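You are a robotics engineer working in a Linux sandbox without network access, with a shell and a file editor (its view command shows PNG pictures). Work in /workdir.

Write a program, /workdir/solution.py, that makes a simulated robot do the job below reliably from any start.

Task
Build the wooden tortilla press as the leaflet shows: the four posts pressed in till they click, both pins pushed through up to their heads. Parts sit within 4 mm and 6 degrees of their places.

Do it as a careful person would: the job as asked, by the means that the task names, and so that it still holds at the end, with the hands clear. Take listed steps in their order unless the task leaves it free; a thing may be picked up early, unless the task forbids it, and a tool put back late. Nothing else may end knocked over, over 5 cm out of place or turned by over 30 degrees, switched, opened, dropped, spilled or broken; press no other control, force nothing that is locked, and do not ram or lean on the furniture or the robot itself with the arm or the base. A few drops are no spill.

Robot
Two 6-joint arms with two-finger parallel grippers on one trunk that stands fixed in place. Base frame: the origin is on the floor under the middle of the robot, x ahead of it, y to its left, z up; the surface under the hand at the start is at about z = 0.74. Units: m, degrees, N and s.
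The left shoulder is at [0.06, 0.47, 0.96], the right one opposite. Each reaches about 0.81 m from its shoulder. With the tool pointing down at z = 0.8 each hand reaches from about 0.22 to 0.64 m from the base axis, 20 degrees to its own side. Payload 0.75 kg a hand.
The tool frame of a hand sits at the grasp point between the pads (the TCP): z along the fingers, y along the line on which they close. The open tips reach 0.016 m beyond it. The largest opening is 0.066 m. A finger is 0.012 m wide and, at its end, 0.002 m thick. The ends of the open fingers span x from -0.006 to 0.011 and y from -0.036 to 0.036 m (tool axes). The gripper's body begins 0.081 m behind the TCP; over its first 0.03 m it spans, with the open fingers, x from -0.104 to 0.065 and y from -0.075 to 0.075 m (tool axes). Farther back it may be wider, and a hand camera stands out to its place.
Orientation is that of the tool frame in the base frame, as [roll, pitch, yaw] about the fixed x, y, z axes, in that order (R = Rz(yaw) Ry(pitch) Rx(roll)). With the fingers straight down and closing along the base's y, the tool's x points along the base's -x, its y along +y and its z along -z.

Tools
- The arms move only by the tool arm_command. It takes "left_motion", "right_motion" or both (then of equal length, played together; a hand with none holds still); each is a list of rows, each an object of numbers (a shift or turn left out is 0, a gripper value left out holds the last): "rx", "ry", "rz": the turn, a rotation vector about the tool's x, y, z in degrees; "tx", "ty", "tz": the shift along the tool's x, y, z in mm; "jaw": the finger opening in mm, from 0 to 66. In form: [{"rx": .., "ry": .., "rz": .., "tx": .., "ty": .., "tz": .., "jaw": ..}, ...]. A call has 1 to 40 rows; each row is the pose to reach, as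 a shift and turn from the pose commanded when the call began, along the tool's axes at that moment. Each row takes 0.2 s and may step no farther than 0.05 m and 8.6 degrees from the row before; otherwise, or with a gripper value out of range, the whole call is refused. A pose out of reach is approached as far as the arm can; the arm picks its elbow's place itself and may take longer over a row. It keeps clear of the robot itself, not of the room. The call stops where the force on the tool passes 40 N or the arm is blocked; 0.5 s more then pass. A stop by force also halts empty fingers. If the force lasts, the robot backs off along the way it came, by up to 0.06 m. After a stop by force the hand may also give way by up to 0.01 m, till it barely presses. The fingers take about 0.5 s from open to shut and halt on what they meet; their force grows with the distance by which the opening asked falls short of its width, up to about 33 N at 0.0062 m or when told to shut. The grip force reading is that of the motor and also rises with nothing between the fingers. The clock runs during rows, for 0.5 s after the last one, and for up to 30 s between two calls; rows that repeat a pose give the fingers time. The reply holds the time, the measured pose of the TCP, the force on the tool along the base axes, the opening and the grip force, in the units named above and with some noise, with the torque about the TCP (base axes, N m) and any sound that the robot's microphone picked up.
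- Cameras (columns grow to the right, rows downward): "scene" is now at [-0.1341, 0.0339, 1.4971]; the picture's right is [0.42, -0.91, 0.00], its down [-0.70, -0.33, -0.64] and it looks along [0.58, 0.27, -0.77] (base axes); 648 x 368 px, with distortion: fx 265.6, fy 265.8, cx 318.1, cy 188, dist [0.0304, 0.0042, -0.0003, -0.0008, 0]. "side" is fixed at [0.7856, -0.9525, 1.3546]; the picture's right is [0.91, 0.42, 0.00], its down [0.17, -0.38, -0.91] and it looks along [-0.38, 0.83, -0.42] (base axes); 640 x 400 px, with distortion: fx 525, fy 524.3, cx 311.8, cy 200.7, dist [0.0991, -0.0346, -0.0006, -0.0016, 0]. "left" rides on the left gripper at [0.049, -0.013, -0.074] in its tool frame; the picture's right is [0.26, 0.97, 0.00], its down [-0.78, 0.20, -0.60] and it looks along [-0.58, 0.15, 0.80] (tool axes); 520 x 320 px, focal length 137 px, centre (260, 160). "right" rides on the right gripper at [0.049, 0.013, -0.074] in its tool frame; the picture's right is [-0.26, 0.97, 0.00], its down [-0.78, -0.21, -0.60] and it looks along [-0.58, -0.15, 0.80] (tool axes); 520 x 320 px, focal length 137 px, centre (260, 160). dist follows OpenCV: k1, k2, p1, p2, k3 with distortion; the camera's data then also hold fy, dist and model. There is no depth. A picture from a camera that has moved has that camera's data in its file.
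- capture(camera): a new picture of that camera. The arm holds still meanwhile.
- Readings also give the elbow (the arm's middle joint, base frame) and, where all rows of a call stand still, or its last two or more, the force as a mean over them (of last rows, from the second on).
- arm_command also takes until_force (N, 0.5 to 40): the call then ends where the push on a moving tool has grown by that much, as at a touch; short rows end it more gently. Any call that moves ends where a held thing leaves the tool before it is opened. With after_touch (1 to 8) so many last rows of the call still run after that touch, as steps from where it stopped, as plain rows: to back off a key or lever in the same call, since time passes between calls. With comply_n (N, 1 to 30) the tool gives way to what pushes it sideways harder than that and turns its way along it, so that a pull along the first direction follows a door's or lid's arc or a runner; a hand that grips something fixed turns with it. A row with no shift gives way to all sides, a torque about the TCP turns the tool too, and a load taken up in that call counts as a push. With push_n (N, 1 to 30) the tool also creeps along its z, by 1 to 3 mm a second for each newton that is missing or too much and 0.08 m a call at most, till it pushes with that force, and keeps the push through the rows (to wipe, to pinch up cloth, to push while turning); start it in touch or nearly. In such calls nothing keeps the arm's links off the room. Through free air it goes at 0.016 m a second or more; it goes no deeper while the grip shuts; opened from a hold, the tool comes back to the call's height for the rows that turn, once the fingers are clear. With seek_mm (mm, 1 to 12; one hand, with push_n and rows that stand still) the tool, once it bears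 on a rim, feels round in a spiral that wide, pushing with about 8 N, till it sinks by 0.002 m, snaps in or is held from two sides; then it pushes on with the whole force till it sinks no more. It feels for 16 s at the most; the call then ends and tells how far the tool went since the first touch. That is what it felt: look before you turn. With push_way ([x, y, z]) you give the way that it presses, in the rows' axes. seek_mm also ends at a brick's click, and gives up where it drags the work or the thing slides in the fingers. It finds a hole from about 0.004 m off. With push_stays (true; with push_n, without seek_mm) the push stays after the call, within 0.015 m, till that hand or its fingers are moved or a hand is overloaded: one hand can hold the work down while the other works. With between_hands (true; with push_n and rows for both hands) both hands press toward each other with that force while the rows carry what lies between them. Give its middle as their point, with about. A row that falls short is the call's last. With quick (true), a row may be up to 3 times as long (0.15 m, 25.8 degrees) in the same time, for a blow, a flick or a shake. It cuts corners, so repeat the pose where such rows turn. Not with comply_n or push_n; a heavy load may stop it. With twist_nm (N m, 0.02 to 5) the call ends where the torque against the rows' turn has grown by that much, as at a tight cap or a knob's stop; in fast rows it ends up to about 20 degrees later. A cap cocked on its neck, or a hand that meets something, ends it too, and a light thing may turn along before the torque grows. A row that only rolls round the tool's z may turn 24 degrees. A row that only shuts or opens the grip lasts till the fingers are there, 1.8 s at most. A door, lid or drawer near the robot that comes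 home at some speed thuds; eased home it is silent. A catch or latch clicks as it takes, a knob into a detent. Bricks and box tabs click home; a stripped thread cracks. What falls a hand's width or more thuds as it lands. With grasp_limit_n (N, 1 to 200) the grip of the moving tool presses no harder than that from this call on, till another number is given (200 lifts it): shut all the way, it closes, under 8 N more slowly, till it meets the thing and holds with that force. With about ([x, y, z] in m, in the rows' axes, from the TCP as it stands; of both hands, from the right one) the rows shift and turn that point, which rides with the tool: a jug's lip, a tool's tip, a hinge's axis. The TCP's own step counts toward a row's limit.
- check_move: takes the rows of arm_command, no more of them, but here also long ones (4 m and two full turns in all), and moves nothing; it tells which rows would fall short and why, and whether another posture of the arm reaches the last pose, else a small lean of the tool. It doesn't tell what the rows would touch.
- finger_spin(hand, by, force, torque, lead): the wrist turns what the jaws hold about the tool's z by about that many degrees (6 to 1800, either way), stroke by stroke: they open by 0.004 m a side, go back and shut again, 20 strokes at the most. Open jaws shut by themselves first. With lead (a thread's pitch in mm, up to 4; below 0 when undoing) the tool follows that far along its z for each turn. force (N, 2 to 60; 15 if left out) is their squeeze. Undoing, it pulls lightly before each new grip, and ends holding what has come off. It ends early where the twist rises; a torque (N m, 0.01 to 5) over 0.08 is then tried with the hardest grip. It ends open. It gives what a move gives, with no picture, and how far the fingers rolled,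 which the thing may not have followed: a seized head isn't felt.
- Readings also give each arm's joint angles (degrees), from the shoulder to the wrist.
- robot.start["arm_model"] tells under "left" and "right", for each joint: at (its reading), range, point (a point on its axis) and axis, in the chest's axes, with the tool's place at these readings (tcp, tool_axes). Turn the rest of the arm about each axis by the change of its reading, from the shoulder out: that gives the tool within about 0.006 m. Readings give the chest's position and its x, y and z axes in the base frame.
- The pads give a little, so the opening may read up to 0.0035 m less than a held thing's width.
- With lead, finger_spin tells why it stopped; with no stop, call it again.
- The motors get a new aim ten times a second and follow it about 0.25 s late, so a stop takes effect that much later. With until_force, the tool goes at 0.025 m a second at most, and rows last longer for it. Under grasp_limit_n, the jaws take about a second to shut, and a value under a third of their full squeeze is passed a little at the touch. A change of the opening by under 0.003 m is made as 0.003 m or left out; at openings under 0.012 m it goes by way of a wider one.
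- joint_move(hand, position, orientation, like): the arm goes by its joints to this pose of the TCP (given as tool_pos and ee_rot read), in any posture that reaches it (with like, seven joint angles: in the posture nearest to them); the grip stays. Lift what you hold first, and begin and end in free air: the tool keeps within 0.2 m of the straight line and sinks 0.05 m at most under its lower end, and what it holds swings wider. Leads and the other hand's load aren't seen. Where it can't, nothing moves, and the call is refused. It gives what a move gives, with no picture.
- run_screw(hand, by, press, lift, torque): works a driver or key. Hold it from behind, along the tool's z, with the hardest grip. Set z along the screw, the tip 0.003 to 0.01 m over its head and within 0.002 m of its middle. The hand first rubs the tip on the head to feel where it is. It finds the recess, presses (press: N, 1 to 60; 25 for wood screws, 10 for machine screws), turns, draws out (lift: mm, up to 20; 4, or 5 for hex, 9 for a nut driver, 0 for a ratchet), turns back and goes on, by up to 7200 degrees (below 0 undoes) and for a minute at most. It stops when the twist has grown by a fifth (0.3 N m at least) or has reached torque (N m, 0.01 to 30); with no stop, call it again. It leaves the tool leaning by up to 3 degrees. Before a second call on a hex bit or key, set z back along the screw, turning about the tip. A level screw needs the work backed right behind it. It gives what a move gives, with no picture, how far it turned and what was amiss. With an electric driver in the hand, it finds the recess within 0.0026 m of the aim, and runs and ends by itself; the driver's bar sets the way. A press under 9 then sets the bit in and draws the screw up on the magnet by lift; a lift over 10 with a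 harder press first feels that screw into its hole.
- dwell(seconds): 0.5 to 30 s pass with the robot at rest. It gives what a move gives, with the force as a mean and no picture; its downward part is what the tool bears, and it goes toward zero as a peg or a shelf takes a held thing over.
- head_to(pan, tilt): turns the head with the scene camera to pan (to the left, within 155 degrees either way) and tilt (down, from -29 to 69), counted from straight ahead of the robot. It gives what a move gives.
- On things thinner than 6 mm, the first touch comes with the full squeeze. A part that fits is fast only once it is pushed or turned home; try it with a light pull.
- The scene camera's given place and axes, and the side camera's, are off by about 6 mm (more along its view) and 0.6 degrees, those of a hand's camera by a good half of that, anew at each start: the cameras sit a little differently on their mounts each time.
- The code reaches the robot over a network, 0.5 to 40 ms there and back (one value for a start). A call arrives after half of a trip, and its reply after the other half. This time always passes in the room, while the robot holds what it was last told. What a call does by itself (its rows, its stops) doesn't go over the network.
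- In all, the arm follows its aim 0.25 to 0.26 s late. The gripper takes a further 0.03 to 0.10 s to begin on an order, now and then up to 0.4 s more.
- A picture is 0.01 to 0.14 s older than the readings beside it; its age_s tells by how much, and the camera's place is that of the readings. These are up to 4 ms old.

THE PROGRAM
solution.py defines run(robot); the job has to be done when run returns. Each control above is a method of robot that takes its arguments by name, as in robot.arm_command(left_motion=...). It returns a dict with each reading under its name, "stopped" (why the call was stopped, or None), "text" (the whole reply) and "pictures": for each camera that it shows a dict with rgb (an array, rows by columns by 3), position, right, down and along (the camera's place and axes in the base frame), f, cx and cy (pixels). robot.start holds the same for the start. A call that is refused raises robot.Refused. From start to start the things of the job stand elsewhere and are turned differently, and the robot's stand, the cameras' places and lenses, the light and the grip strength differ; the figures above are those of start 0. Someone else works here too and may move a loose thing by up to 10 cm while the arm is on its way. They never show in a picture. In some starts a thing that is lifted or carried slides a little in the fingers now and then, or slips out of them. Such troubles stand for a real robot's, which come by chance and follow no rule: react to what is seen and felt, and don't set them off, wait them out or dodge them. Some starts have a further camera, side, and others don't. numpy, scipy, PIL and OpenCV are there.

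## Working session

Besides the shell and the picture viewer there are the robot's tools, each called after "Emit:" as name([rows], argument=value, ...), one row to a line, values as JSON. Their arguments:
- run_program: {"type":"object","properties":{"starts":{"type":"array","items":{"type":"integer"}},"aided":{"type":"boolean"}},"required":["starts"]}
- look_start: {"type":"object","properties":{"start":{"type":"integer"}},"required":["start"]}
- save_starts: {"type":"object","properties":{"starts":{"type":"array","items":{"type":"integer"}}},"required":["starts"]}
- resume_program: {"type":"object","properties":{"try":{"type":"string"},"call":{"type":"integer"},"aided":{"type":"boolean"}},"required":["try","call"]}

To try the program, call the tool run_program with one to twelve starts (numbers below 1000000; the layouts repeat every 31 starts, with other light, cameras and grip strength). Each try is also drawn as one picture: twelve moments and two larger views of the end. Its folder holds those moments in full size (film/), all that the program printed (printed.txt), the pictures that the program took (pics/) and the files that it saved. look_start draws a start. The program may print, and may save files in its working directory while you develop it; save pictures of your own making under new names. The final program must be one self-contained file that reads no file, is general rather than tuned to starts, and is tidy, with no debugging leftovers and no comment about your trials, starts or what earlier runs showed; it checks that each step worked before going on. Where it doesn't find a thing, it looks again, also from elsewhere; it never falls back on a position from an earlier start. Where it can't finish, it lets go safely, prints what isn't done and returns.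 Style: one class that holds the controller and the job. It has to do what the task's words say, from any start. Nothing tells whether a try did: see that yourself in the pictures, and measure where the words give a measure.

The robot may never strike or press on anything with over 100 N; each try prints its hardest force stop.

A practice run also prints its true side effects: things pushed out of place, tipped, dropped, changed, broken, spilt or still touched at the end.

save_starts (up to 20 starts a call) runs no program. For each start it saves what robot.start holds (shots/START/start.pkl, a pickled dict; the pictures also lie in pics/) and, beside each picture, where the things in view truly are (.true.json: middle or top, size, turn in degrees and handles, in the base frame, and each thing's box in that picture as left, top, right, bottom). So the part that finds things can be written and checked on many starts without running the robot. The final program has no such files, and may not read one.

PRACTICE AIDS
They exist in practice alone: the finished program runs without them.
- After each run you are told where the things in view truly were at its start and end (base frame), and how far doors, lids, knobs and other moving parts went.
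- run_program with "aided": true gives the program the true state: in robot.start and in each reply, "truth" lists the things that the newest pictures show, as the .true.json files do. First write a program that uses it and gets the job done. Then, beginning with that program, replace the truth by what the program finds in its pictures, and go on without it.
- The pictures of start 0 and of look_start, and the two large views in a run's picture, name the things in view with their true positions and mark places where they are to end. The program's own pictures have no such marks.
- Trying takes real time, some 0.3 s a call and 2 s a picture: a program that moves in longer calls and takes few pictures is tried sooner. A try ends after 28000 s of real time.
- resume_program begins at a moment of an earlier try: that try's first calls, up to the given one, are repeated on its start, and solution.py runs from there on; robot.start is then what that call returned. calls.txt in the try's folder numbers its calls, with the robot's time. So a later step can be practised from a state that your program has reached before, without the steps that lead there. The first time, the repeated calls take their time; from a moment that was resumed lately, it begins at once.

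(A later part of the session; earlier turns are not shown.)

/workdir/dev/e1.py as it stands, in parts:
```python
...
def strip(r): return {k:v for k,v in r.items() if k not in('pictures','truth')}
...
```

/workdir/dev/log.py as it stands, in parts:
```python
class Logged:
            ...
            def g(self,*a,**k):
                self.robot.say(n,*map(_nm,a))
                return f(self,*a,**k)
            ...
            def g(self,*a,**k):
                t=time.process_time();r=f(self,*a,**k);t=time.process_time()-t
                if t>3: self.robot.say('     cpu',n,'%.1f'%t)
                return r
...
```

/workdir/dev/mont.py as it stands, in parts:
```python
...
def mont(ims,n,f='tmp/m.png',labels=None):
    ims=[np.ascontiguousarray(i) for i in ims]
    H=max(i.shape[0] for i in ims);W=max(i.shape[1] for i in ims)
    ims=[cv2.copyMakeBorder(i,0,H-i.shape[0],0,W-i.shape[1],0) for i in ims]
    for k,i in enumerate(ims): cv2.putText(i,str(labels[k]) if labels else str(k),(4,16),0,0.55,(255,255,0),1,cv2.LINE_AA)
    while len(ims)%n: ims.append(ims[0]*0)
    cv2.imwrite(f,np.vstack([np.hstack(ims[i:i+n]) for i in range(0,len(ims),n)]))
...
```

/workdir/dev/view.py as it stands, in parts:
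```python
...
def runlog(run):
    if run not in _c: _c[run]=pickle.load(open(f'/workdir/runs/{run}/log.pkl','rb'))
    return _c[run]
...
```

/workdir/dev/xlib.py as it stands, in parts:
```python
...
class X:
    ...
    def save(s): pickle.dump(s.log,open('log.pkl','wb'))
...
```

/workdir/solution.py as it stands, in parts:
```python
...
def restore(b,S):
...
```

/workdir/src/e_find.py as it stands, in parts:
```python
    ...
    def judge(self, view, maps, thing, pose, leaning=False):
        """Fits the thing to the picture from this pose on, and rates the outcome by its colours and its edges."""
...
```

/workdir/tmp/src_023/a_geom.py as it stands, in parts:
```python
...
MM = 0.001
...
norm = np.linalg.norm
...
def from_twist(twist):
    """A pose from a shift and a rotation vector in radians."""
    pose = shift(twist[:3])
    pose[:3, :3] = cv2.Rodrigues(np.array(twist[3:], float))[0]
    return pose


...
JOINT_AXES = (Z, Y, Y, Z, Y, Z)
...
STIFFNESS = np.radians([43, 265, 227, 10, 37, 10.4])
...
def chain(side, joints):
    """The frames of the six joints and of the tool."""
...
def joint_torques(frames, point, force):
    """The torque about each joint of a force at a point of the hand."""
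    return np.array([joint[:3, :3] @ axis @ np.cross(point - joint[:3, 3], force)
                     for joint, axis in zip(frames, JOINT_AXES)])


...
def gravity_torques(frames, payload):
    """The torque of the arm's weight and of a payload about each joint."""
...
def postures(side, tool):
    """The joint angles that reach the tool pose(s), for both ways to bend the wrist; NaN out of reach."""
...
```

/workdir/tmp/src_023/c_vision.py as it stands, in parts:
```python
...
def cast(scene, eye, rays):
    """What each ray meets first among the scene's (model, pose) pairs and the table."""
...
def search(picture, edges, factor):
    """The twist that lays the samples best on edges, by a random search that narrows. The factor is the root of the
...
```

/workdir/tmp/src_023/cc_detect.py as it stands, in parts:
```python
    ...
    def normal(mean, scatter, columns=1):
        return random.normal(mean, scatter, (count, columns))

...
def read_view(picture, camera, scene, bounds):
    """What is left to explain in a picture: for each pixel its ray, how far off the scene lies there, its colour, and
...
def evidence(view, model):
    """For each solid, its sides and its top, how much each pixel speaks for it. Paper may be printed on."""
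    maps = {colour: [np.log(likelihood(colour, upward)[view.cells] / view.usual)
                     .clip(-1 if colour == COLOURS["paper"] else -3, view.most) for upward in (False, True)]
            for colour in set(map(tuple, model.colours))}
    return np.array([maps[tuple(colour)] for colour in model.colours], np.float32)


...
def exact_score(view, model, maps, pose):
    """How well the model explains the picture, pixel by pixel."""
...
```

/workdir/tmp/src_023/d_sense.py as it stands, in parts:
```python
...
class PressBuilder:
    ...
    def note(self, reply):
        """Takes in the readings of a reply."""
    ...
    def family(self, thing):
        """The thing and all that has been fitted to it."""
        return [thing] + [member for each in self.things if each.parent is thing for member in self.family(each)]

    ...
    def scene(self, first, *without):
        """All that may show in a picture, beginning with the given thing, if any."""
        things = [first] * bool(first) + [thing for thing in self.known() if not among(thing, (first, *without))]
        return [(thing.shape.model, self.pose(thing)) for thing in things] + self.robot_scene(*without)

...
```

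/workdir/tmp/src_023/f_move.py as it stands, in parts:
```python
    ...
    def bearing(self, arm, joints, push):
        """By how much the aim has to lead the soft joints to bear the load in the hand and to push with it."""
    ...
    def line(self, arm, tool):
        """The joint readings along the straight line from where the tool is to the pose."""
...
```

View /workdir/tmp/m.png

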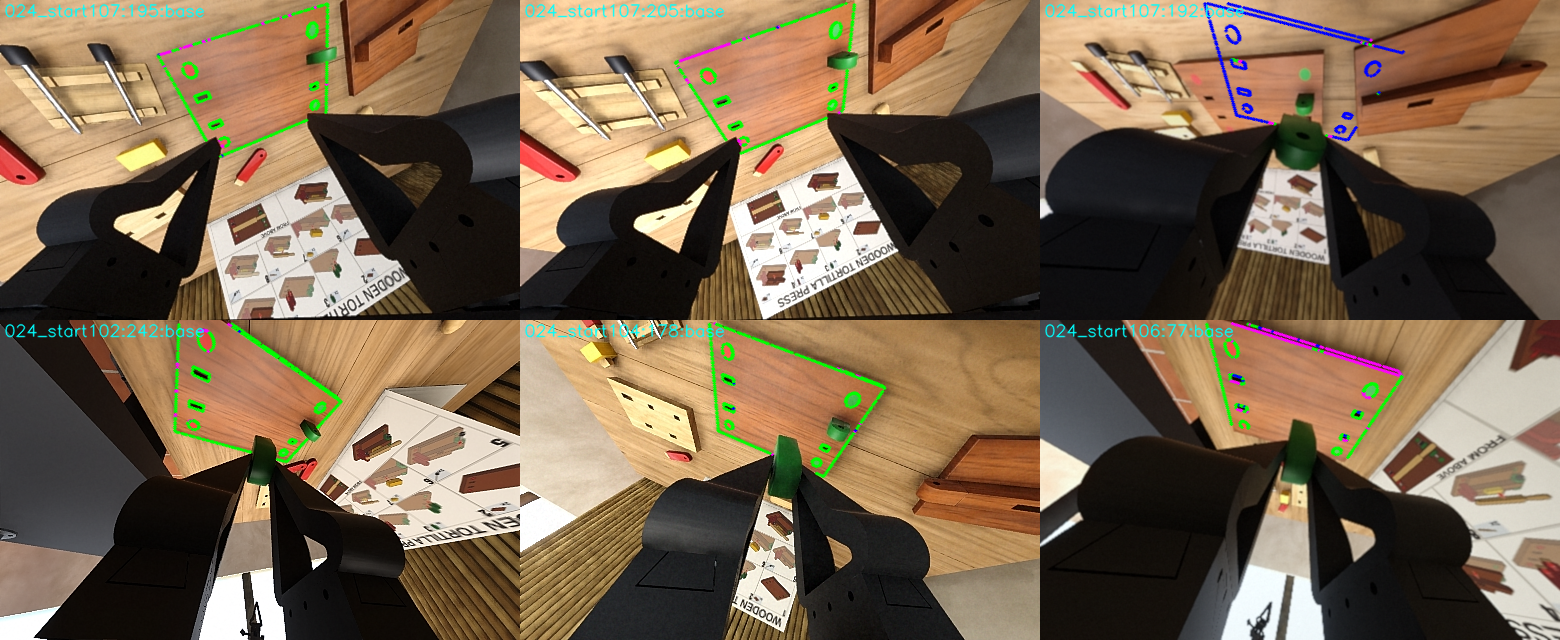

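```bash
cd /workdir && grep -n "COLOURS" src/b_shapes.py | head; sed -n 1,110p src/b_shapes.py; cat > tmp/t1.py <<'E'
from dev.view import *
for a in '024_start107:195 024_start107:205 024_start107:192 024_start102:242 024_start104:178 024_start106:77 024_start106:75 024_start97:184'.split():
    run,n=a.split(':');b,p,foc=at(run,int(n));t=b.base
    view=read_view(p,b.pose(p['camera']),b.scene(None,*b.family(t)),b.table);maps=evidence(view,t.shape.model)
    pose=b.pose(t);r=b.judge(view,maps,t,pose)
    hit=cast([(t.shape.model,pose)],view.camera[:3,3],view.rays);sh=(hit.thing==0)&(hit.depth<view.depth+0.005)&(hit.solid==0)&(hit.normal[:,2]>.3)
    tb=(hit.thing<0)&(view.most==3)&(view.depth>0.1)
    print(a,'score %.0f share %.2f'%(r.score,r.share),'colour %.0f'%exact_score(view,t.shape.model,maps,r.pose),sh.sum(),np.median(p['rgb'].reshape(-1,3)[sh],0),np.median(p['rgb'].reshape(-1,3)[tb],0),np.percentile(maps[0,1][sh],[10,50,90]),np.median(view.usual[sh]))
E
./py tmp/t1.py
```

```text
PAD = np.array([(x, 0, z) for z in range(-7, 16, 2) for x in range(-5, 14, 2)
                if -1 - 0.18 * (16 - z) <= x <= 9 + 0.22 * (16 - z)]) * MM
TIP, WIDEST = np.array([4, 0, 16]) * MM, 66 * MM


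def make_grips(axis, width, face, points, angles=range(0, 360, 15)):
    """Tool poses that close along the axis at these points of a face, each with its width and its weakness."""
    low, high = (np.reshape(face, (3, 2)) * MM).T
    grips = []
    for point in np.array(points) * MM:
        for angle in angles:
            approach = turn(axis, angle)[:3, :3] @ (-Y if axis[2] else -Z)
            for depth in (4 * MM, 10 * MM):
                for way in (1, -1):
                    pose = frame(way * axis, approach, point + depth * approach) @ shift(-TIP)
                    pad = apply(pose, PAD)
                    area = ((pad >= low) & (pad <= high)).all(1).sum() * 4
                    if area >= 48:
                        grips.append((pose, width * MM, 90 / area))
    return grips


def make_shape(parts, bounds, grips=(), symmetry=(Z, 1), lead=(0, 0, 0), centre=(0, 0, 0), mass=0.0,
               blur=(0.25, 0.2), lies=((X, 0),), wobble=(0.3, 0.2), hole=None):
    """A kind of thing. Its lead is the point that has to find its place; its centre is that of its mass; its blur is
    how far off it may seem to be; it lies turned in one of the given ways, to within its wobble."""
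    blocks = make_blocks(*bounds)
    shape = Record(model=make_model(*parts), blocks=blocks, mass=mass, blur=spread(*blur), wobble=wobble, hole=hole,
                   symmetries=turn(symmetry[0], np.arange(symmetry[1]) * 360 / symmetry[1]),
                   lead=np.array(lead) * MM, centre=np.array(centre) * MM)
    shape.holders = ("base", "board", "plate", "rest") if 0 < mass < 0.2 else ()
    shape.surface, shape.skin = surface(shape.model), skin(blocks, 14 * MM if grips else 40 * MM)
    shape.lies = np.array([turn(*way) @ shift(-shape.model.middle) for way in lies])
    shape.lies[:, 2, 3] -= apply(shape.lies, shape.model.corners)[..., 2].min(1)
    if grips:
        poses, widths, weakness = map(np.array, zip(*grips))
        leverage = norm(apply(poses, PAD).mean(1) - shape.centre, axis=1) * mass * 250
        shape.grips = (shape.symmetries[:, None] @ poses).reshape(-1, 4, 4)
        shape.widths, shape.weakness = (np.tile(a, symmetry[1]) for a in (widths, weakness + leverage))
    return shape


def make_post(hole, tenon, colour, holds):
    points = [(0, 0, z) for z in holds]
    return make_shape(
        [(along_y(arc(0, hole, 14.7, 0, 180, 8) + [(-14.7, 0), (14.7, 0)], -7.15, 7.15), colour),
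         (box(-tenon, tenon, -4.2, 4.2, -16, 0.5), "pine"),
         (along_y(arc(0, hole, 4, pieces=12), -7.18, 7.18), colour + "_hole")],
        [(-15, 15, -7.3, 7.3, 0, hole + 8), (-10, 10, -7.3, 7.3, hole, hole + 15), (-tenon, tenon, -4.2, 4.2, -16, 0)],
        make_grips(X, 30, (-1, 1, -6.5, 6.5, 0, hole + 2), points)
        + make_grips(Y, 14.6, (-14, 14, -1, 1, 0, hole + 12), points + [(0, 0, hole + 2)]),
        (Z, 2), lead=(0, 0, -16), centre=(0, 0, hole / 2 + 3), mass=0.0004 * hole, lies=((X, 90), (Y, 90), (X, 0)),
        wobble=(0.4, 0.7), hole=hole * MM)


HINGE, POST_Y, POST_HALF = 101.7, 23.5, 7.3
LOW_HOLE, HIGH_HOLE, RIB_TOP = 31, 80, 46
SHAPES = {
    "base": make_shape(
        [(box(-130, 130, -85, 85, -22, 0), "brown")]
        + [(box(x - half, x + half, y - 4.6, y + 4.6, -1, 0.03), "hole")
           for x, half in ((-HINGE, 7.25), (HINGE, 10.6)) for y in (-POST_Y, POST_Y)]
        + [([(u, v, z) for u, v in arc(x, y, 9) for z in (-1, 0.03)], colour)
           for x, colour in ((-HINGE, "green_dot"), (HINGE, "red_dot")) for y in (-60, 60)],
        [(-130, 130, -85, 85, -22, 0)]),
    "plate": make_shape(
        [(box(-85, 85, -85, 85, 0, 15.5), "brown"),
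         (along_y(arc(-HINGE, LOW_HOLE, 14.7, 90, 270, 8) + [(78, 15), (78, 45.7)], -15, 15), "brown"),
         (box(-15.2, 15.2, -5.1, 5.1, 45, 45.73), "hole"),
         (along_y(arc(-HINGE, LOW_HOLE, 4.3, pieces=12), -15.03, 15.03), "hole")],
        [(-85, 85, -85, 85, 0, 16), (-117, 78, -15, 15, 16, RIB_TOP)],
        make_grips(Y, 30, (-100, 76, -1, 1, 16, RIB_TOP), [(x, 0, 31) for x in (-15, -6, 3)], range(-45, 46, 15)),
        lead=(-HINGE, 0, LOW_HOLE), centre=(-6, 0, 15), mass=0.4),
    "short post": make_post(LOW_HOLE, 7.1, "green", (7, 16, 24)),
    "tall post": make_post(HIGH_HOLE, 10.6, "red", (9, 25, 42, 58, 72)),
    "block": make_shape(
        [(box(-29.75, 29.75, -14.75, 14.75, 0.25, 21.75), "yellow"),
         (box(-14.5, 14.5, -4.5, 4.5, -12, 0.5), "pine")],
        [(-30, 30, -15, 15, 0, 22), (-14.5, 14.5, -4.5, 4.5, -12, 0)],
        make_grips(Y, 30, (-29, 29, -1, 1, 1, 21), [(x, 0, 12) for x in (-20, -10, 0, 10, 20)])
        + make_grips(Z, 22, (-29, 29, -14, 14, 10, 12), [(x, 0, 11) for x in (-25, 25)])
        + make_grips(X, 60, (-1, 1, -14, 14, 1, 21), [(0, 0, 12)]),
        (Z, 2), lead=(0, 0, -12), centre=(0, 0, 10), mass=0.03,
        lies=((X, 0), (X, 90), (X, 180), (X, 49), (X, 20), (Y, 20), (Y, 38), (Y, 90)), wobble=(1, 2)),
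    "lever": make_shape(
        [(along_y(arc(0, 0, 12, -90, 90, 8) + [(-161, 12), (-161, -12)], -15, 15), "beech"),
         ([(x, u, v) for x, r in ((-160, 8.6), (-215, 11.8), (-226, 11), (-232, 7), (-234, 3))
           for u, v in arc(0, 0, r)], "beech"),
         (along_y(arc(0, 0, 4.3, pieces=12), -15.03, 15.03), "pine_hole")],
        [(-161, 12, -15, 15, -12, 12), (-234, -161, -12, 12, -12, 12)],
        make_grips(Y, 30, (-160, 5, -1, 1, -11, 11), [(-x, 0, 0) for x in range(30, 151, 20)], range(-60, 61, 15))
        + make_grips(Z, 24, (-160, 5, -14, 14, -1, 1), [(-x, 0, 0) for x in (50, 100, 150)], range(-45, 46, 15)),
        (X, 2), centre=(-98, 0, 0), mass=0.1, lies=((X, 0), (X, 90))),
    "pin": make_shape(
        [(along_y(arc(0, 0, 9.2), -15.7, 0), "black"),
         (along_y(arc(0, 0, 3.9), -1, 70) + along_y(arc(0, 0, 1.8), 77, 78), "steel")],
        [(-8.5, 8.5, -16, 0, -8.5, 8.5), (-3.7, 3.7, 0, 78, -3.7, 3.7)],
        make_grips(X, 18.5, (-1, 1, -16, 0, -4, 4), [(0, -8, 0), (0, -11, 0)], range(-60, 61, 15))
        + make_grips(X, 7.8, (-1, 1, 0, 69, -3, 3), [(0, y, 0) for y in (14, 27, 36, 45, 58)], range(-45, 46, 15)),
        (Y, 24), lead=(0, 78, 0), centre=(0, 27, 0), mass=0.035, blur=(0.6, 1.0), lies=((X, 0), (X, -4)),
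        wobble=(1, 1)),
    "board": make_shape(
        [(box(-110, 110, -60, 60, -20, 0), "pine")]
        + [(box(x - half, x + half, y - 5.3, y + 5.3, -1, 0.03), "pine_hole")
           for x, y, half in ((-75, -30, 7.6), (0, -30, 7.6), (70, -30, 15.7), (-40, 35, 11.1), (40, 35, 11.1))],
        [(-110, 110, -60, 60, -20, 0)]),
    "rest": make_shape(
        [(box(-70, 70, -35, 35, 0, 5), "beech")]
        + [(box(-60, 60, y - 4.8, y + 4.8, 4, 18), "beech") for y in (-20, 25)],
024_start107:195 score 0 share 0.97 colour -12569 15390 [187. 126.  94.] [184. 146. 107.] [-3. -3.  3.] 112.81654583033614
024_start107:205 score 0 share 0.98 colour -19352 15152 [210. 142. 106.] [205. 162. 118.] [-3. -3.  3.] 215.40491565896235
024_start107:192 score 232 share 0.13 colour 3072 14742 [178. 132.  97.] [160. 118.  82.] [-3.  -1.7  3. ] 59.81875
024_start102:242 score 0 share 0.98 colour -22770 14142 [187. 124.  89.] [183. 139.  92.] [-3. -3.  3.] 502.9995312372447
024_start104:178 score 0 share 0.95 colour -11477 14189 [192. 129.  90.] [179. 136.  88.] [-3.  -2.3  3. ] 34.15661632265748
024_start106:77 score 0 share 0.97 colour -33785 14556 [189. 129.  93.] [177. 140.  94.] [-3.  -3.  -0.3] 2882.9705686348984
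024_start106:75 score 0 share 0.11 colour -3866 14245 [177. 126.  89.] [182. 143.  96.] [-3. -3.  3.] 44.5577006318726
024_start97:184 score 42447 share 0.97 colour 41106 14765 [174. 116.  76.] [186. 151. 105.] [2.4 3.  3. ] 0.10309181213378907
```

```bash
cd /workdir && cat > dev/pressstat.py <<'E'
import sys,glob,re
import numpy as np
rows=[]
for run in sys.argv[1:]:
  for d in sorted(glob.glob(f'/workdir/runs/{run}_start*')):
    cur=None;grip=''
    for l in open(d+'/log.txt'):
        m=re.search(r'grip at (.*) cost',l)
        if m: grip=m.group(1)
        m=re.search(r'(approach \w+|regrip) (.*)',l)
        if m: name=m.group(2).strip()
        if re.search(r' press (left|right)',l): cur=dict(d=d.split('/')[-1],name=name,n=l.split()[0],grip=grip,a=[],snap=False);rows.append(cur)
        if cur and 'snap' in l: cur['snap']=True
        m=re.search(r'adv to 0 F(\d+): off \[(.*?)\] rot \[(.*?)\] F \[(.*?)\]',l)
        if cur and m: cur['a'].append((int(m.group(1)),*[np.array(g.split(),float) for g in m.groups()[1:]]))
        if 'release' in l or 'SETBACK' in l: cur=None
rows=[r for r in rows if 'post' in r['name'] and r['a']]
print(len(rows),'presses; no snap',sum(not r['snap'] for r in rows))
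print('final F',np.unique([r['a'][-1][0] for r in rows],return_counts=True))
for r in rows:
    F,o,ro,f=r['a'][-1]
    if not r['snap'] or np.linalg.norm(o[:2])>2.5 or np.linalg.norm(ro[:2])>2 or o[2]<-4: print(r['d'],r['n'],r['name'],'snap' if r['snap'] else '----',F,o,ro,f,r['grip'])
E
./py dev/pressstat.py 019 020 021 022 023 024
```

```text
192 presses; no snap 5
final F (array([ 3,  9, 14, 19, 24, 29, 33]), array([ 7, 85, 50, 30, 13,  3,  4]))
019_start2 263 red post 2 snap 9 [4.  2.2 1. ] [ 1.2 -1.1  0.7] [ 2.1 -4.1 12.5] [-2.5  0.  84.4] z [ 0.5 -0.  -0.9] w 0.0146
019_start4 181 red post 1 snap 24 [ 1.8 -6.  -1.5] [-3.8 -2.2  1.9] [ 9.  10.4 21.5] [-0.  -5.4 46.8] z [ 0.   0.3 -1. ] w 0.03
019_start4 235 red post 2 snap 14 [-3.  -0.1  0.1] [ 1.   1.2 -0.7] [ 2.5 -1.7 15.8] [-7.   0.  52.6] z [ 0.3 -0.  -1. ] w 0.0146
020_start58 176 green post 2 ---- 33 [14.3  2.7 -7.9] [ 0.5 -3.3 -1.9] [ 6.2 -5.4 14.4] [ 5.4  0.  37.8] z [-0.3  0.  -1. ] w 0.0146
020_start58 197 green post 2 short post ---- 33 [-8.2  6.1 -8.7] [ 1.   1.  -0.6] [ 1.6 -1.8 15.6] [ 4.  0. 39.] z [ 0.  0. -1.] w 0.0146
020_start58 218 green post 2 short post ---- 33 [-15.2   7.9 -13.3] [ 1.4  2.5 -0.6] [-0.5 -0.5  1.2] [-4.  0. 36.] z [ 0.  0. -1.] w 0.0146
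020_start58 583 green post 2 ---- 33 [ 5.8  6.2 -9.7] [ 1.1 -1.9 -1.8] [ 0.8 -4.8 17.9] [-5.4  0.  20.8] z [ 0.3 -0.  -1. ] w 0.0146
023_start62 148 green post 2 snap 19 [-3.8 -1.5 -0.5] [-2.3  2.   1.8] [12.4 -4.5 20.9] [-2.5  0.  45.4] z [ 0.5 -0.  -0.9] w 0.0146
023_start63 234 red post 2 snap 9 [ 1.2 -2.8  0.1] [-1.4 -1.1  0.6] [-0.5  2.1 12.2] [-0.  -9.5 80.4] z [ 0.   0.5 -0.9] w 0.03
023_start67 197 red post 1 snap 19 [ 2.4  0.9 -0.1] [ 0.9 -0.6  0.5] [-10.1  -0.1  20.8] [ 0.5 -0.  65.2] z [ 0.5 -0.  -0.9] w 0.0146
023_start84 85 green post 1 snap 19 [ 4.3 -0.5 -0. ] [-2.5 -3.7 -2.3] [-6.1 -0.8 21.8] [-7.   0.  43.6] z [ 0.3 -0.  -1. ] w 0.0146
023_start84 133 green post 2 snap 9 [-2.3 -0.9  0.5] [-2.1  2.   1.3] [ 5.6 -0.6 14.1] [-5.7  0.  44.3] z [ 0.7 -0.  -0.7] w 0.0146
024_start95 255 red post 2 snap 19 [ 4.6  3.2 -0.8] [ 3.  -2.1  2.1] [-9.8  1.9 20.1] [-2.5  0.  54.4] z [ 0.5 -0.  -0.9] w 0.0146
024_start97 271 red post 1 ---- 24 [ 1.1 -4.7  0.1] [-3.9 -2.1  2.4] [ 7.8 10.4 25.2] [-0.  -5.4 46.8] z [ 0.   0.3 -1. ] w 0.03
```

```bash
cd /workdir && grep -n "STIFFNESS\|def joint_torques" -A3 src/a_geom.py | head -30; cat > tmp/t2.py <<'E'
from dev.view import *
import re
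np.set_printoptions(precision=2,suppress=True,linewidth=200)
A=[];B=[]
for d in sorted(glob.glob('/workdir/runs/02[34]_start*')+glob.glob('/workdir/runs/020_start*')):
    run=d.split('/')[-1]
    if not os.path.exists(d+'/log.pkl'): continue
    cur=None;rows=[]
    for l in open(d+'/log.txt'):
        m=re.search(r'(approach \w+|regrip) (.*)',l)
        if m: name=m.group(2).strip()
        m=re.search(r' press (left|right)',l)
        if m and 'post' in name: cur=dict(n=int(l.split()[0]),side=m.group(1),a=[]);rows.append(cur)
        m=re.search(r'adv to 0 F(\d+):',l)
        if cur and m: cur['a'].append((int(l.split()[0]),int(m.group(1))))
        if 'release' in l or 'SETBACK' in l: cur=None
    L=runlog(run);calls={c[0]:c[3] for c in L['calls']}
    for r in rows:
        if len(r['a'])<4 or r['n'] not in L['snaps'] or r['a'][-1][1]>29: continue
        try: b=top(run,r['n'])
        except Exception as e: continue
        arm=b.arms[r['side']]
        if not arm.held: continue
        b.note(calls[r['a'][0][0]]);q0=arm.joints.copy();P0=b.pose(arm)
        F=(r['a'][-1][1]-3)*-Z
        dt=(b.bearing(arm,q0,F)-b.bearing(arm,q0,0*F))-(b.bearing(arm,q0+arm.basis@arm.errors,F)-b.bearing(arm,q0+arm.basis@arm.errors,0*F))
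        full=b.bearing(arm,q0,F)-b.bearing(arm,q0,0*F)
        b.note(calls[r['a'][-1][0]]);dq=arm.joints-q0
        print(run,r['n'],r['a'][-1][1],'pred',dt,'obs',dq,'ff',full);A.append(np.r_[dt,full]);B.append(dq)
    _c={}
    import dev.view;dev.view._c.clear()
A=np.array(A);B=np.array(B)
for j in range(6): 
    M=A[:,[j,6+j]];c=np.linalg.lstsq(M,B[:,j],rcond=None)[0];print(j,c,B[:,j].std(),(B[:,j]-M@c).std())
E
./py tmp/t2.py
```

```text
99:STIFFNESS = np.radians([43, 265, 227, 10, 37, 10.4])
100-JOINT_RANGE = np.array([[-175, -104, 2, -175, -105, -175], [175, 70, 178, 175, 126, 175.0]])
101-
102-
--
112:def joint_torques(frames, point, force):
113-    """The torque about each joint of a force at a point of the hand."""
114-    return np.array([joint[:3, :3] @ axis @ np.cross(point - joint[:3, 3], force)
115-                     for joint, axis in zip(frames, JOINT_AXES)])
020_start38 200 19 pred [ 0.   -0.01 -0.01  0.72 -0.07 -0.01] obs [-0.09 -0.2   0.65  0.26 -0.87  0.17] ff [ 0.    1.95  1.2   0.21  0.08 -0.  ]
020_start45 77 29 pred [ 0.    0.02  0.02 -0.9   0.17 -0.03] obs [ 0.22  0.13  0.1  -0.61 -0.26  0.34] ff [ 0.    2.17  1.38 -1.11  0.   -0.02]
020_start46 90 29 pred [ 0.    0.05  0.06 -0.42  0.41  0.  ] obs [ 0.08  0.27  0.06 -0.42 -0.27  0.2 ] ff [ 0.    2.    1.32 -0.48  0.18 -0.  ]
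020_start46 192 19 pred [ 0.    0.04  0.05 -0.52  0.3  -0.02] obs [ 0.04  0.06  0.14 -0.33 -0.25  0.4 ] ff [ 0.    1.72  1.11 -0.59  0.21 -0.02]
020_start46 238 24 pred [ 0.    0.05  0.06 -0.72  0.4   0.02] obs [-0.03  0.26 -0.11  0.02 -0.15 -0.24] ff [ 0.    2.38  1.55 -0.16  0.6   0.02]
020_start47 96 24 pred [ 0.    0.03  0.03  0.3   0.21 -0.01] obs [ 0.01  0.17 -0.02 -0.11 -0.07  0.19] ff [ 0.    1.85  1.17 -0.05  0.14 -0.01]
020_start53 274 24 pred [ 0.   -0.01 -0.01  0.75 -0.06 -0.01] obs [-0.02  0.1   0.13  0.16 -0.27  0.2 ] ff [ 0.    2.12  1.35  0.4   0.14 -0.01]
020_start56 268 19 pred [ 0.    0.04  0.04 -0.53  0.23 -0.  ] obs [ 0.14  0.25 -0.08 -0.28 -0.18  0.11] ff [ 0.    1.55  1.   -0.19  0.1  -0.  ]
020_start57 146 19 pred [ 0.    0.03  0.04  0.64  0.23 -0.  ] obs [-0.01  0.14  0.06  0.15 -0.06  0.12] ff [ 0.    1.83  1.11  0.27  0.13 -0.  ]
020_start60 169 24 pred [ 0.    0.01  0.02 -0.27  0.12  0.01] obs [ 0.01  0.05  0.28  0.16 -0.48 -0.27] ff [0.   2.23 1.44 0.19 0.23 0.01]
023_start62 148 19 pred [ 0.    0.02  0.03 -0.08  0.15  0.03] obs [ 0.56  0.02 -0.27 -2.82  0.78  0.22] ff [ 0.    2.27  1.51 -4.52  1.9   0.05]
023_start63 139 19 pred [ 0.   -0.   -0.01 -0.   -0.04  0.  ] obs [-0.03 -0.08  0.42  0.05 -0.43 -0.25] ff [ 0.    1.91  1.13 -0.28 -0.07  0.  ]
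023_start67 134 19 pred [0.   0.   0.   0.13 0.04 0.  ] obs [-0.06  0.17  0.02  0.13 -0.17  0.55] ff [0.   1.27 0.83 0.48 0.07 0.  ]
023_start67 197 19 pred [ 0.   -0.03 -0.04  0.46 -0.19  0.04] obs [ 0.28  0.43 -0.77 -1.33  0.59  0.7 ] ff [ 0.    2.27  1.51 -1.85  2.08  0.06]
023_start70 74 19 pred [ 0.   -0.05 -0.05  0.79 -0.32  0.02] obs [-0.15 -0.01  0.36  0.51 -0.68 -0.21] ff [ 0.    1.24  0.76  0.48 -0.32  0.02]
023_start70 243 24 pred [0.   0.04 0.06 0.09 0.34 0.  ] obs [ 0.16  0.92 -1.43 -0.56  1.05  0.33] ff [ 0.    2.87  1.86 -0.81  1.88 -0.  ]
023_start72 83 19 pred [ 0.   -0.02 -0.02 -0.42 -0.13 -0.01] obs [ 0.07  0.1   0.15 -0.04 -0.47  0.18] ff [ 0.    1.51  0.9   0.05 -0.26 -0.01]
023_start72 135 19 pred [ 0.   -0.02 -0.02 -0.33 -0.12  0.01] obs [ 0.1   0.11  0.13 -0.06 -0.46 -0.06] ff [ 0.    1.38  0.85 -0.38 -0.11  0.01]
023_start80 249 19 pred [0.   0.02 0.03 0.66 0.15 0.01] obs [-0.09  0.02  0.27  0.26 -0.63 -0.02] ff [0.   1.56 1.02 0.69 0.   0.01]
023_start84 85 19 pred [ 0.   -0.01 -0.01  0.77 -0.07  0.02] obs [-1.29  0.24 -0.67  4.12  0.52 -0.01] ff [0.   2.13 1.31 5.17 0.62 0.01]
023_start84 178 19 pred [ 0.   -0.01 -0.01  0.73 -0.06  0.01] obs [-0.11  0.02  0.2   0.12 -0.5   0.05] ff [ 0.    1.76  1.1   0.38 -0.09  0.01]
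023_start84 235 24 pred [ 0.   -0.01 -0.01  0.8  -0.06  0.01] obs [-0.26  0.13  0.06  0.68 -0.26 -0.31] ff [ 0.    2.12  1.32  0.95 -0.18  0.01]
023_start90 247 19 pred [ 0.   -0.03 -0.03 -0.07 -0.19 -0.  ] obs [ 0.02  0.21 -0.    0.1  -0.27  0.15] ff [ 0.    1.3   0.89  0.25 -0.14 -0.  ]
024_start100 105 24 pred [ 0.   -0.01 -0.01  0.46 -0.07 -0.  ] obs [ 0.    0.19  0.02 -0.1  -0.14 -0.03] ff [ 0.    1.99  1.23 -0.03 -0.01  0.  ]
024_start102 414 19 pred [ 0.   -0.04 -0.05  0.08 -0.26  0.  ] obs [-0.03  0.    0.21  0.21 -0.19 -0.22] ff [ 0.    1.73  0.99  0.32 -0.42  0.  ]
024_start113 124 19 pred [ 0.   -0.   -0.    0.28  0.01 -0.  ] obs [-0.03  0.21 -0.07  0.2  -0.01 -0.16] ff [ 0.    1.34  0.88  0.18  0.09 -0.  ]
024_start95 155 19 pred [ 0.    0.01  0.01 -0.14  0.04  0.01] obs [-0.2   0.08  0.21  0.21 -0.33 -0.15] ff [ 0.    1.18  0.8   0.52  0.08 -0.  ]
024_start95 196 19 pred [ 0.    0.01  0.01 -0.23  0.04 -0.01] obs [ 0.24  0.15  0.04 -0.59 -0.25 -0.04] ff [ 0.    1.55  1.03 -0.43  0.02 -0.01]
024_start95 255 19 pred [ 0.   -0.   -0.   -0.7  -0.08 -0.09] obs [ 0.63  0.11 -0.37 -3.56  0.54  0.69] ff [ 0.    2.21  1.48 -5.14  1.73 -0.07]
024_start96 113 19 pred [ 0.    0.01  0.01  0.48  0.1  -0.02] obs [-0.1   0.25  0.03  0.23 -0.14 -0.18] ff [ 0.    1.15  0.77  0.08  0.25 -0.02]
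024_start97 193 24 pred [ 0.    0.05  0.06 -0.27  0.39  0.02] obs [-0.04  0.1   0.12 -0.01 -0.36 -0.04] ff [0.   2.2  1.38 0.07 0.42 0.01]
024_start97 271 24 pred [ 0.    0.05  0.07 -0.25  0.38  0.04] obs [ 1.33  0.24 -0.8  -4.3   0.32  0.34] ff [ 0.    2.77  1.74 -6.28  1.09  0.04]
0 [0. 0.] 0.37614971215427206 0.37614971215427206
1 [1.47 0.08] 0.18190414682005338 0.16648050343815837
2 [-2.9  -0.04] 0.39771070819278637 0.3759554464294198
3 [0.01 0.7 ] 1.3533303191055335 0.16697342873605242
4 [-0.28  0.39] 0.42373740537947624 0.25328595787916824
5 [-24.24  22.16] 0.26731879287221755 0.22073932383372036
```

```bash
cd /workdir && cat > dev/stiff.py <<'E'
from dev.view import *
import dev.view
np.set_printoptions(precision=2,suppress=True,linewidth=200)
R=[]
for d in sorted(glob.glob('/workdir/runs/02[34]_start*')):
    run=d.split('/')[-1];L=runlog(run);b=top(run,min(L['tops']));aim={}
    rows=[]
    for n,name,kw,r in L['calls']:
        if name=='capture':
            if n in L['snaps']:
                restore(b,L['snaps'][n][0]);aim={s:chain(s,a.aim)[-1] for s,a in b.arms.items() if a.aim is not None}
            continue
        if name!='arm_command' or r.get('stopped'): aim={};continue
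        b.note(r)
        for s in b.arms:
            if s+'_motion' in kw and s in aim:
                w=kw[s+'_motion'][-1];aim[s]=aim[s]@from_twist(np.r_[np.array([w['tx'],w['ty'],w['tz']])*MM,np.radians([w['rx'],w['ry'],w['rz']])])
                a=b.arms[s];qa=min(postures(s,aim[s]),key=lambda e:np.nan_to_num(np.abs(e-a.joints).max(),nan=1e9))
                fr=chain(s,a.joints);F=np.array(r[s+'_wrist_force']);T=np.array(r[s+'_ft_torque'])
                tau=joint_torques(fr,fr[-1][:3,3],F)+np.array([j[:3,:3]@ax@T for j,ax in zip(fr,JOINT_AXES)])
                rows.append(np.r_[a.joints-qa,tau,gravity_torques(fr,0),a.joints[4]])
    rows=np.array(rows);rows=rows[(np.abs(rows[:,-1])>25)&np.isfinite(rows).all(1)]
    out=[]
    for j in range(6):
        M=np.c_[np.radians(rows[:,j]),rows[:,12+j],np.ones(len(rows))];y=rows[:,6+j]
        # inverse regression too
        c=np.linalg.lstsq(M,y,rcond=None)[0];c2=np.linalg.lstsq(np.c_[y,M[:,1:]],M[:,0],rcond=None)[0]
        out.append('%.0f/%.0f'%(c[0],1/c2[0]))
    print(run,len(rows),out);R.append(rows);dev.view._c.clear()
np.save('/workdir/tmp/stiff.npy',np.vstack(R))
E
./py dev/stiff.py
```

```text
023_start62 394 ['28/215', '63/214', '107/193', '23/79', '11/2872', '6/15']
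023_start63 341 ['20/323', '66/223', '120/230', '22/69', '18/1987', '6/15']
023_start67 343 ['25/245', '69/215', '114/209', '19/89', '16/1480', '4/14']
023_start68 427 ['32/278', '62/226', '99/212', '9/138', '24/1010', '5/12']
023_start70 404 ['48/98', '80/219', '107/197', '20/98', '37/612', '4/17']
023_start72 337 ['18/298', '54/202', '77/196', '5/178', '8/3292', '5/11']
023_start78 325 ['32/159', '45/228', '70/198', '6/209', '2/7877', '4/15']
023_start80 376 ['33/160', '65/233', '92/202', '11/144', '26/948', '4/16']
023_start81 338 ['21/196', '54/163', '93/175', '4/423', '11/1888', '5/15']
023_start84 325 ['47/181', '75/244', '124/213', '33/76', '20/2394', '6/15']
023_start89 333 ['32/152', '61/195', '105/184', '11/135', '8/3247', '4/16']
023_start90 373 ['33/185', '60/182', '103/215', '6/197', '28/1300', '4/13']
024_start100 519 ['31/256', '48/225', '85/200', '18/94', '3/7601', '4/16']
024_start102 795 ['31/140', '50/210', '93/180', '14/134', '15/1649', '4/14']
024_start104 480 ['28/169', '66/219', '109/190', '12/124', '28/897', '5/13']
024_start105 472 ['33/169', '56/231', '95/226', '13/138', '12/1408', '4/15']
024_start106 420 ['28/156', '46/164', '97/185', '10/173', '18/1109', '6/13']
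024_start107 727 ['16/238', '18/258', '73/181', '5/198', '30/682', '4/14']
024_start108 412 ['37/191', '51/185', '91/192', '12/158', '24/978', '4/19']
024_start110 461 ['48/131', '51/235', '128/203', '23/92', '9/3427', '5/13']
024_start113 618 ['35/251', '60/203', '113/211', '10/212', '29/1537', '6/13']
024_start95 332 ['29/147', '104/242', '129/199', '27/75', '20/998', '4/20']
024_start96 382 ['35/104', '58/195', '108/195', '24/86', '31/746', '5/15']
024_start97 627 ['37/152', '70/261', '115/195', '24/69', '52/511', '5/16']
```

```bash
cd /workdir && cat > tmp/t3.py <<'E'
from dev.view import *
r=np.load('/workdir/tmp/stiff.npy');ims=[]
for j in range(6):
    x,y=r[:,j],r[:,6+j];X=np.abs(x).max()*1.05;Yy=np.abs(y).max()*1.05
    im=np.full((400,500,3),255,np.uint8)
    P=lambda a,b:(int(250+a/X*250),int(200-b/Yy*200))
    cv2.line(im,P(-X,0),P(X,0),(0,0,0));cv2.line(im,P(0,-Yy),P(0,Yy),(0,0,0));cv2.line(im,P(-X,-X*STIFFNESS[j]),P(X,X*STIFFNESS[j]),(0,0,255))
    for a,b in zip(x,y): cv2.circle(im,P(a,b),1,(200,80,0),-1)
    cv2.putText(im,'j%d x %.1f deg y %.2f Nm'%(j,X,Yy),(10,390),0,.6,(0,0,0));ims.append(im)
mont(ims,3)
E
./py tmp/t3.py
```

```text
(no output)
```

View /workdir/tmp/m.png

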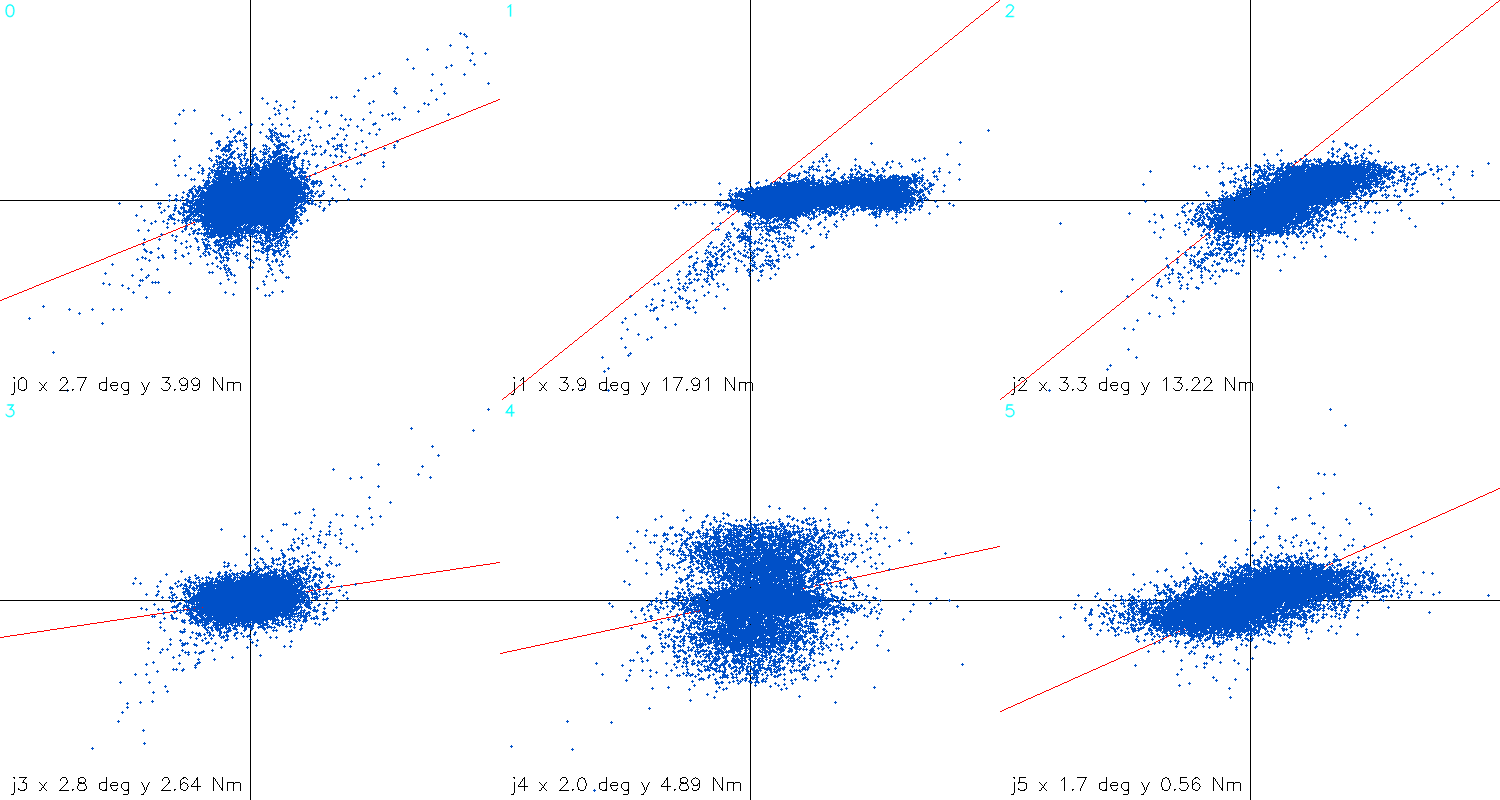

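```bash
cd /workdir && cat > tmp/t4.py <<'E'
import numpy as np
r=np.load('/workdir/tmp/stiff.npy')
for j,(tx,ty) in enumerate([(1.2,0),(0,4),(0,3.5),(0,.9),(0,2.4),(0,.25)]):
    x,y,g=r[:,j],r[:,6+j],r[:,12+j]
    m=(np.abs(x)>tx)&(np.abs(y)>ty)
    M=np.c_[y,g,np.ones(len(y))][m] if j in(1,2) else y[m,None]
    c=np.linalg.lstsq(M,np.radians(x[m]),rcond=None)[0]
    print(j,m.sum(),'k',1/c[0],c[1:],'ratio median',np.median(y[m]/np.radians(x[m])))
m=np.abs(r[:,10])>2.2
print(np.c_[r[m,4],r[m,10],r[m,16]].round(2))
E
./py tmp/t4.py
```

```text
0 78 k 71.74796564438483 [] ratio median 65.08619506708612
1 277 k 224.18772400809925 [ 0.00301013 -0.00648496] ratio median 428.53580680300166
2 155 k 239.55887248313823 [ 0.00271501 -0.00150002] ratio median 364.7255306714652
3 61 k 62.65825404092094 [] ratio median 62.10846783615453
4 8 k 177.07145961687198 [] ratio median 148.68625019582606
5 13 k 43.16294188004183 [] ratio median 42.59303828456388
[[-1.45 -3.65  0.25]
 [-1.94 -3.57  0.3 ]
 [-1.26 -4.66  0.19]
 [ 0.24  2.23  0.17]
 [ 1.03  2.34  0.15]
 [-0.27 -2.23  0.19]
 [-0.35 -2.31 -0.04]
 [-0.29 -2.37  0.01]
 [ 0.4  -2.37 -0.03]
 [-0.82 -2.65 -0.17]
 [ 0.62  2.24 -0.25]
 [-0.49 -2.46  0.15]
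 [-1.49 -2.98  0.24]
 [ 0.7  -2.5   0.18]
 [ 0.16  2.28  0.02]
 [ 0.44  2.23  0.03]
 [-1.12 -2.99  0.11]]
```

```bash
cd /workdir; awk '$1>=505 && $1<=590' runs/024_start105/log.txt | cut -c1-210
```

```text
505   743   close: miss [0.3 0.  0.4 0.2 0.1 0.3] grip at [ 3.1 40.  11.6] z [-0.3  0.  -1. ] w 0.0078 cost 1.6
506   744   closed 6.5 32.4
507   746 INJECT drop pin [338.2 -94.6 794.8]
509   748 SETBACK the pin has slipped @ carry_out > insert > fetch > pick_up > pick > pick > glide > follow > play > command > command > order
509   748 ATTEMPT pin of the lever
509   748 recover
509   748 withdraw left
511   749 withdraw right
514   753 locate pin
514   753 confirm pin
516   754   look right 
516   754   detect pin 0.00  
518   757   look right 
518   757   detect pin 0.00  
520   760   look right 
520   760   detect pin 0.00  
523   765   look scene 
523   765   detect pin 0.00  
525   770   look right 
525   770   detect pin 0.00  
527   773   look right 
527   773   detect pin 0.82 [ 216.  -227.6  746.9] [6mm 176d]
527   773 confirm pin
529   776   look right 
529   776   detect pin 0.76 [ 212.5 -226.   747.3] [3mm 176d]
529   776 pick pin right
532   784   look right *pin:0.81/108(0.6mm 0.5d)
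534   785   look right *pin:0.72/113(0.8mm 0.6d)
537   788   close: miss [ 0.8 -0.1  0.3 -0.1  0.1 -0.1] grip at [ 0.  26.2 12.6] z [ 0.  -0.3 -1. ] w 0.0078 cost 2.1
538   789   closed 6.5 32.9
540   791   look right 
540   791 approach right pin of the lever
542   796   look right *base:0.88/128(0.2mm 0.1d)
542   796      mid est [101.6 -99.3  78.9] true [102.6 -99.6  78. ] yaw -10 tilt 130 base [0.345, 0.105] -88.0
542   796 spot left pin base
542   796 enter right
548   801   look right *base:0.86/133(0.5mm 0.1d)
548   801      mid est [103.1 -85.8  77.5] true [103.1 -85.6  77. ] yaw -10 tilt 129 base [0.345, 0.105] -88.0
550   803   adv to 72 F0: off [  0.4 -70.1   0.8] rot [ 0.2 -0.  -0.2] F [ 4.7 -5.  -0.4] w 6.5
551   803   look right *base:0.90/92(0.4mm 0.2d)
551   803 slide right 
552   805   adv to 59 F0: off [  2.2 -57.5   0.8] rot [ 0.1 -0.1 -0.1] F [ 6.1 -3.9 -0.1] w 6.5
553   805   look right *base:0.81/80(0.3mm 0.1d)
554   806   adv to 50 F0: off [  0.8 -48.1   1.4] rot [-0.1  0.1  0.4] F [ 4.9 -4.4  0.5] w 6.5
555   806   look right *base:0.88/69(0.4mm 0.2d)
555   806 release right
562   821   look left *pin:0.13/61(3.7mm 0.2d)[113mm 11d] *base:0.87/43(0.3mm 0.1d)
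564   824   look left *base:0.97/100(0.5mm 0.2d) *pin:0.17/69(2.6mm 0.9d)[113mm 11d]
566   826   look left *base:0.99/123(0.3mm 0.2d) *pin:0.14/76(0.3mm 0.1d)[113mm 11d]
566   826 appraised pin of the lever False off [ -0.  -48.1   1.5] rot [ 3.7 -0.  -0. ] mid est [101.7 -47.7  78.4] true [161.5 -16.6 -11. ] yaw -9 tilt 57 base [0.345, 0.105] -88.0
566   826 SETBACK the pin of the lever has not stayed in its place @ carry_out > appraise > appraise
566   826 ATTEMPT pin of the lever
566   826 recover
566   826 withdraw left
568   828 withdraw right
570   830 locate pin
570   830 confirm pin
572   831   look left 
572   831   detect pin 0.98 [334.2 -52.2 749.2] [5mm 3d]
575   840   look right 
575   840   detect pin 0.94 [335.3 -51.4 749. ] [6mm 1d]
575   840 SETBACK no way to handle the pin @ carry_out > insert > fetch > pick_up
575   840 ATTEMPT pin of the lever
575   840 recover
575   840 withdraw left
577   844 withdraw right
579   846 locate pin
579   846 confirm pin
581   847   look right 
581   847   detect pin 0.93 [335.3 -52.1 749.1] [5mm 2d]
581   847 SETBACK no way to handle the pin @ carry_out > insert > fetch > pick_up
581   847 ATTEMPT pin of the lever
581   847 recover
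581   847 withdraw left
583   851 withdraw right
585   853 locate pin
585   853 confirm pin
587   854   look right 
587   854   detect pin 0.94 [335.5 -51.9 749. ] [6mm 2d]
587   854 SETBACK no way to handle the pin @ carry_out > insert > fetch > pick_up
587   854 ATTEMPT pin of the lever
587   854 recover
587   854 withdraw left
589   857 withdraw right
```

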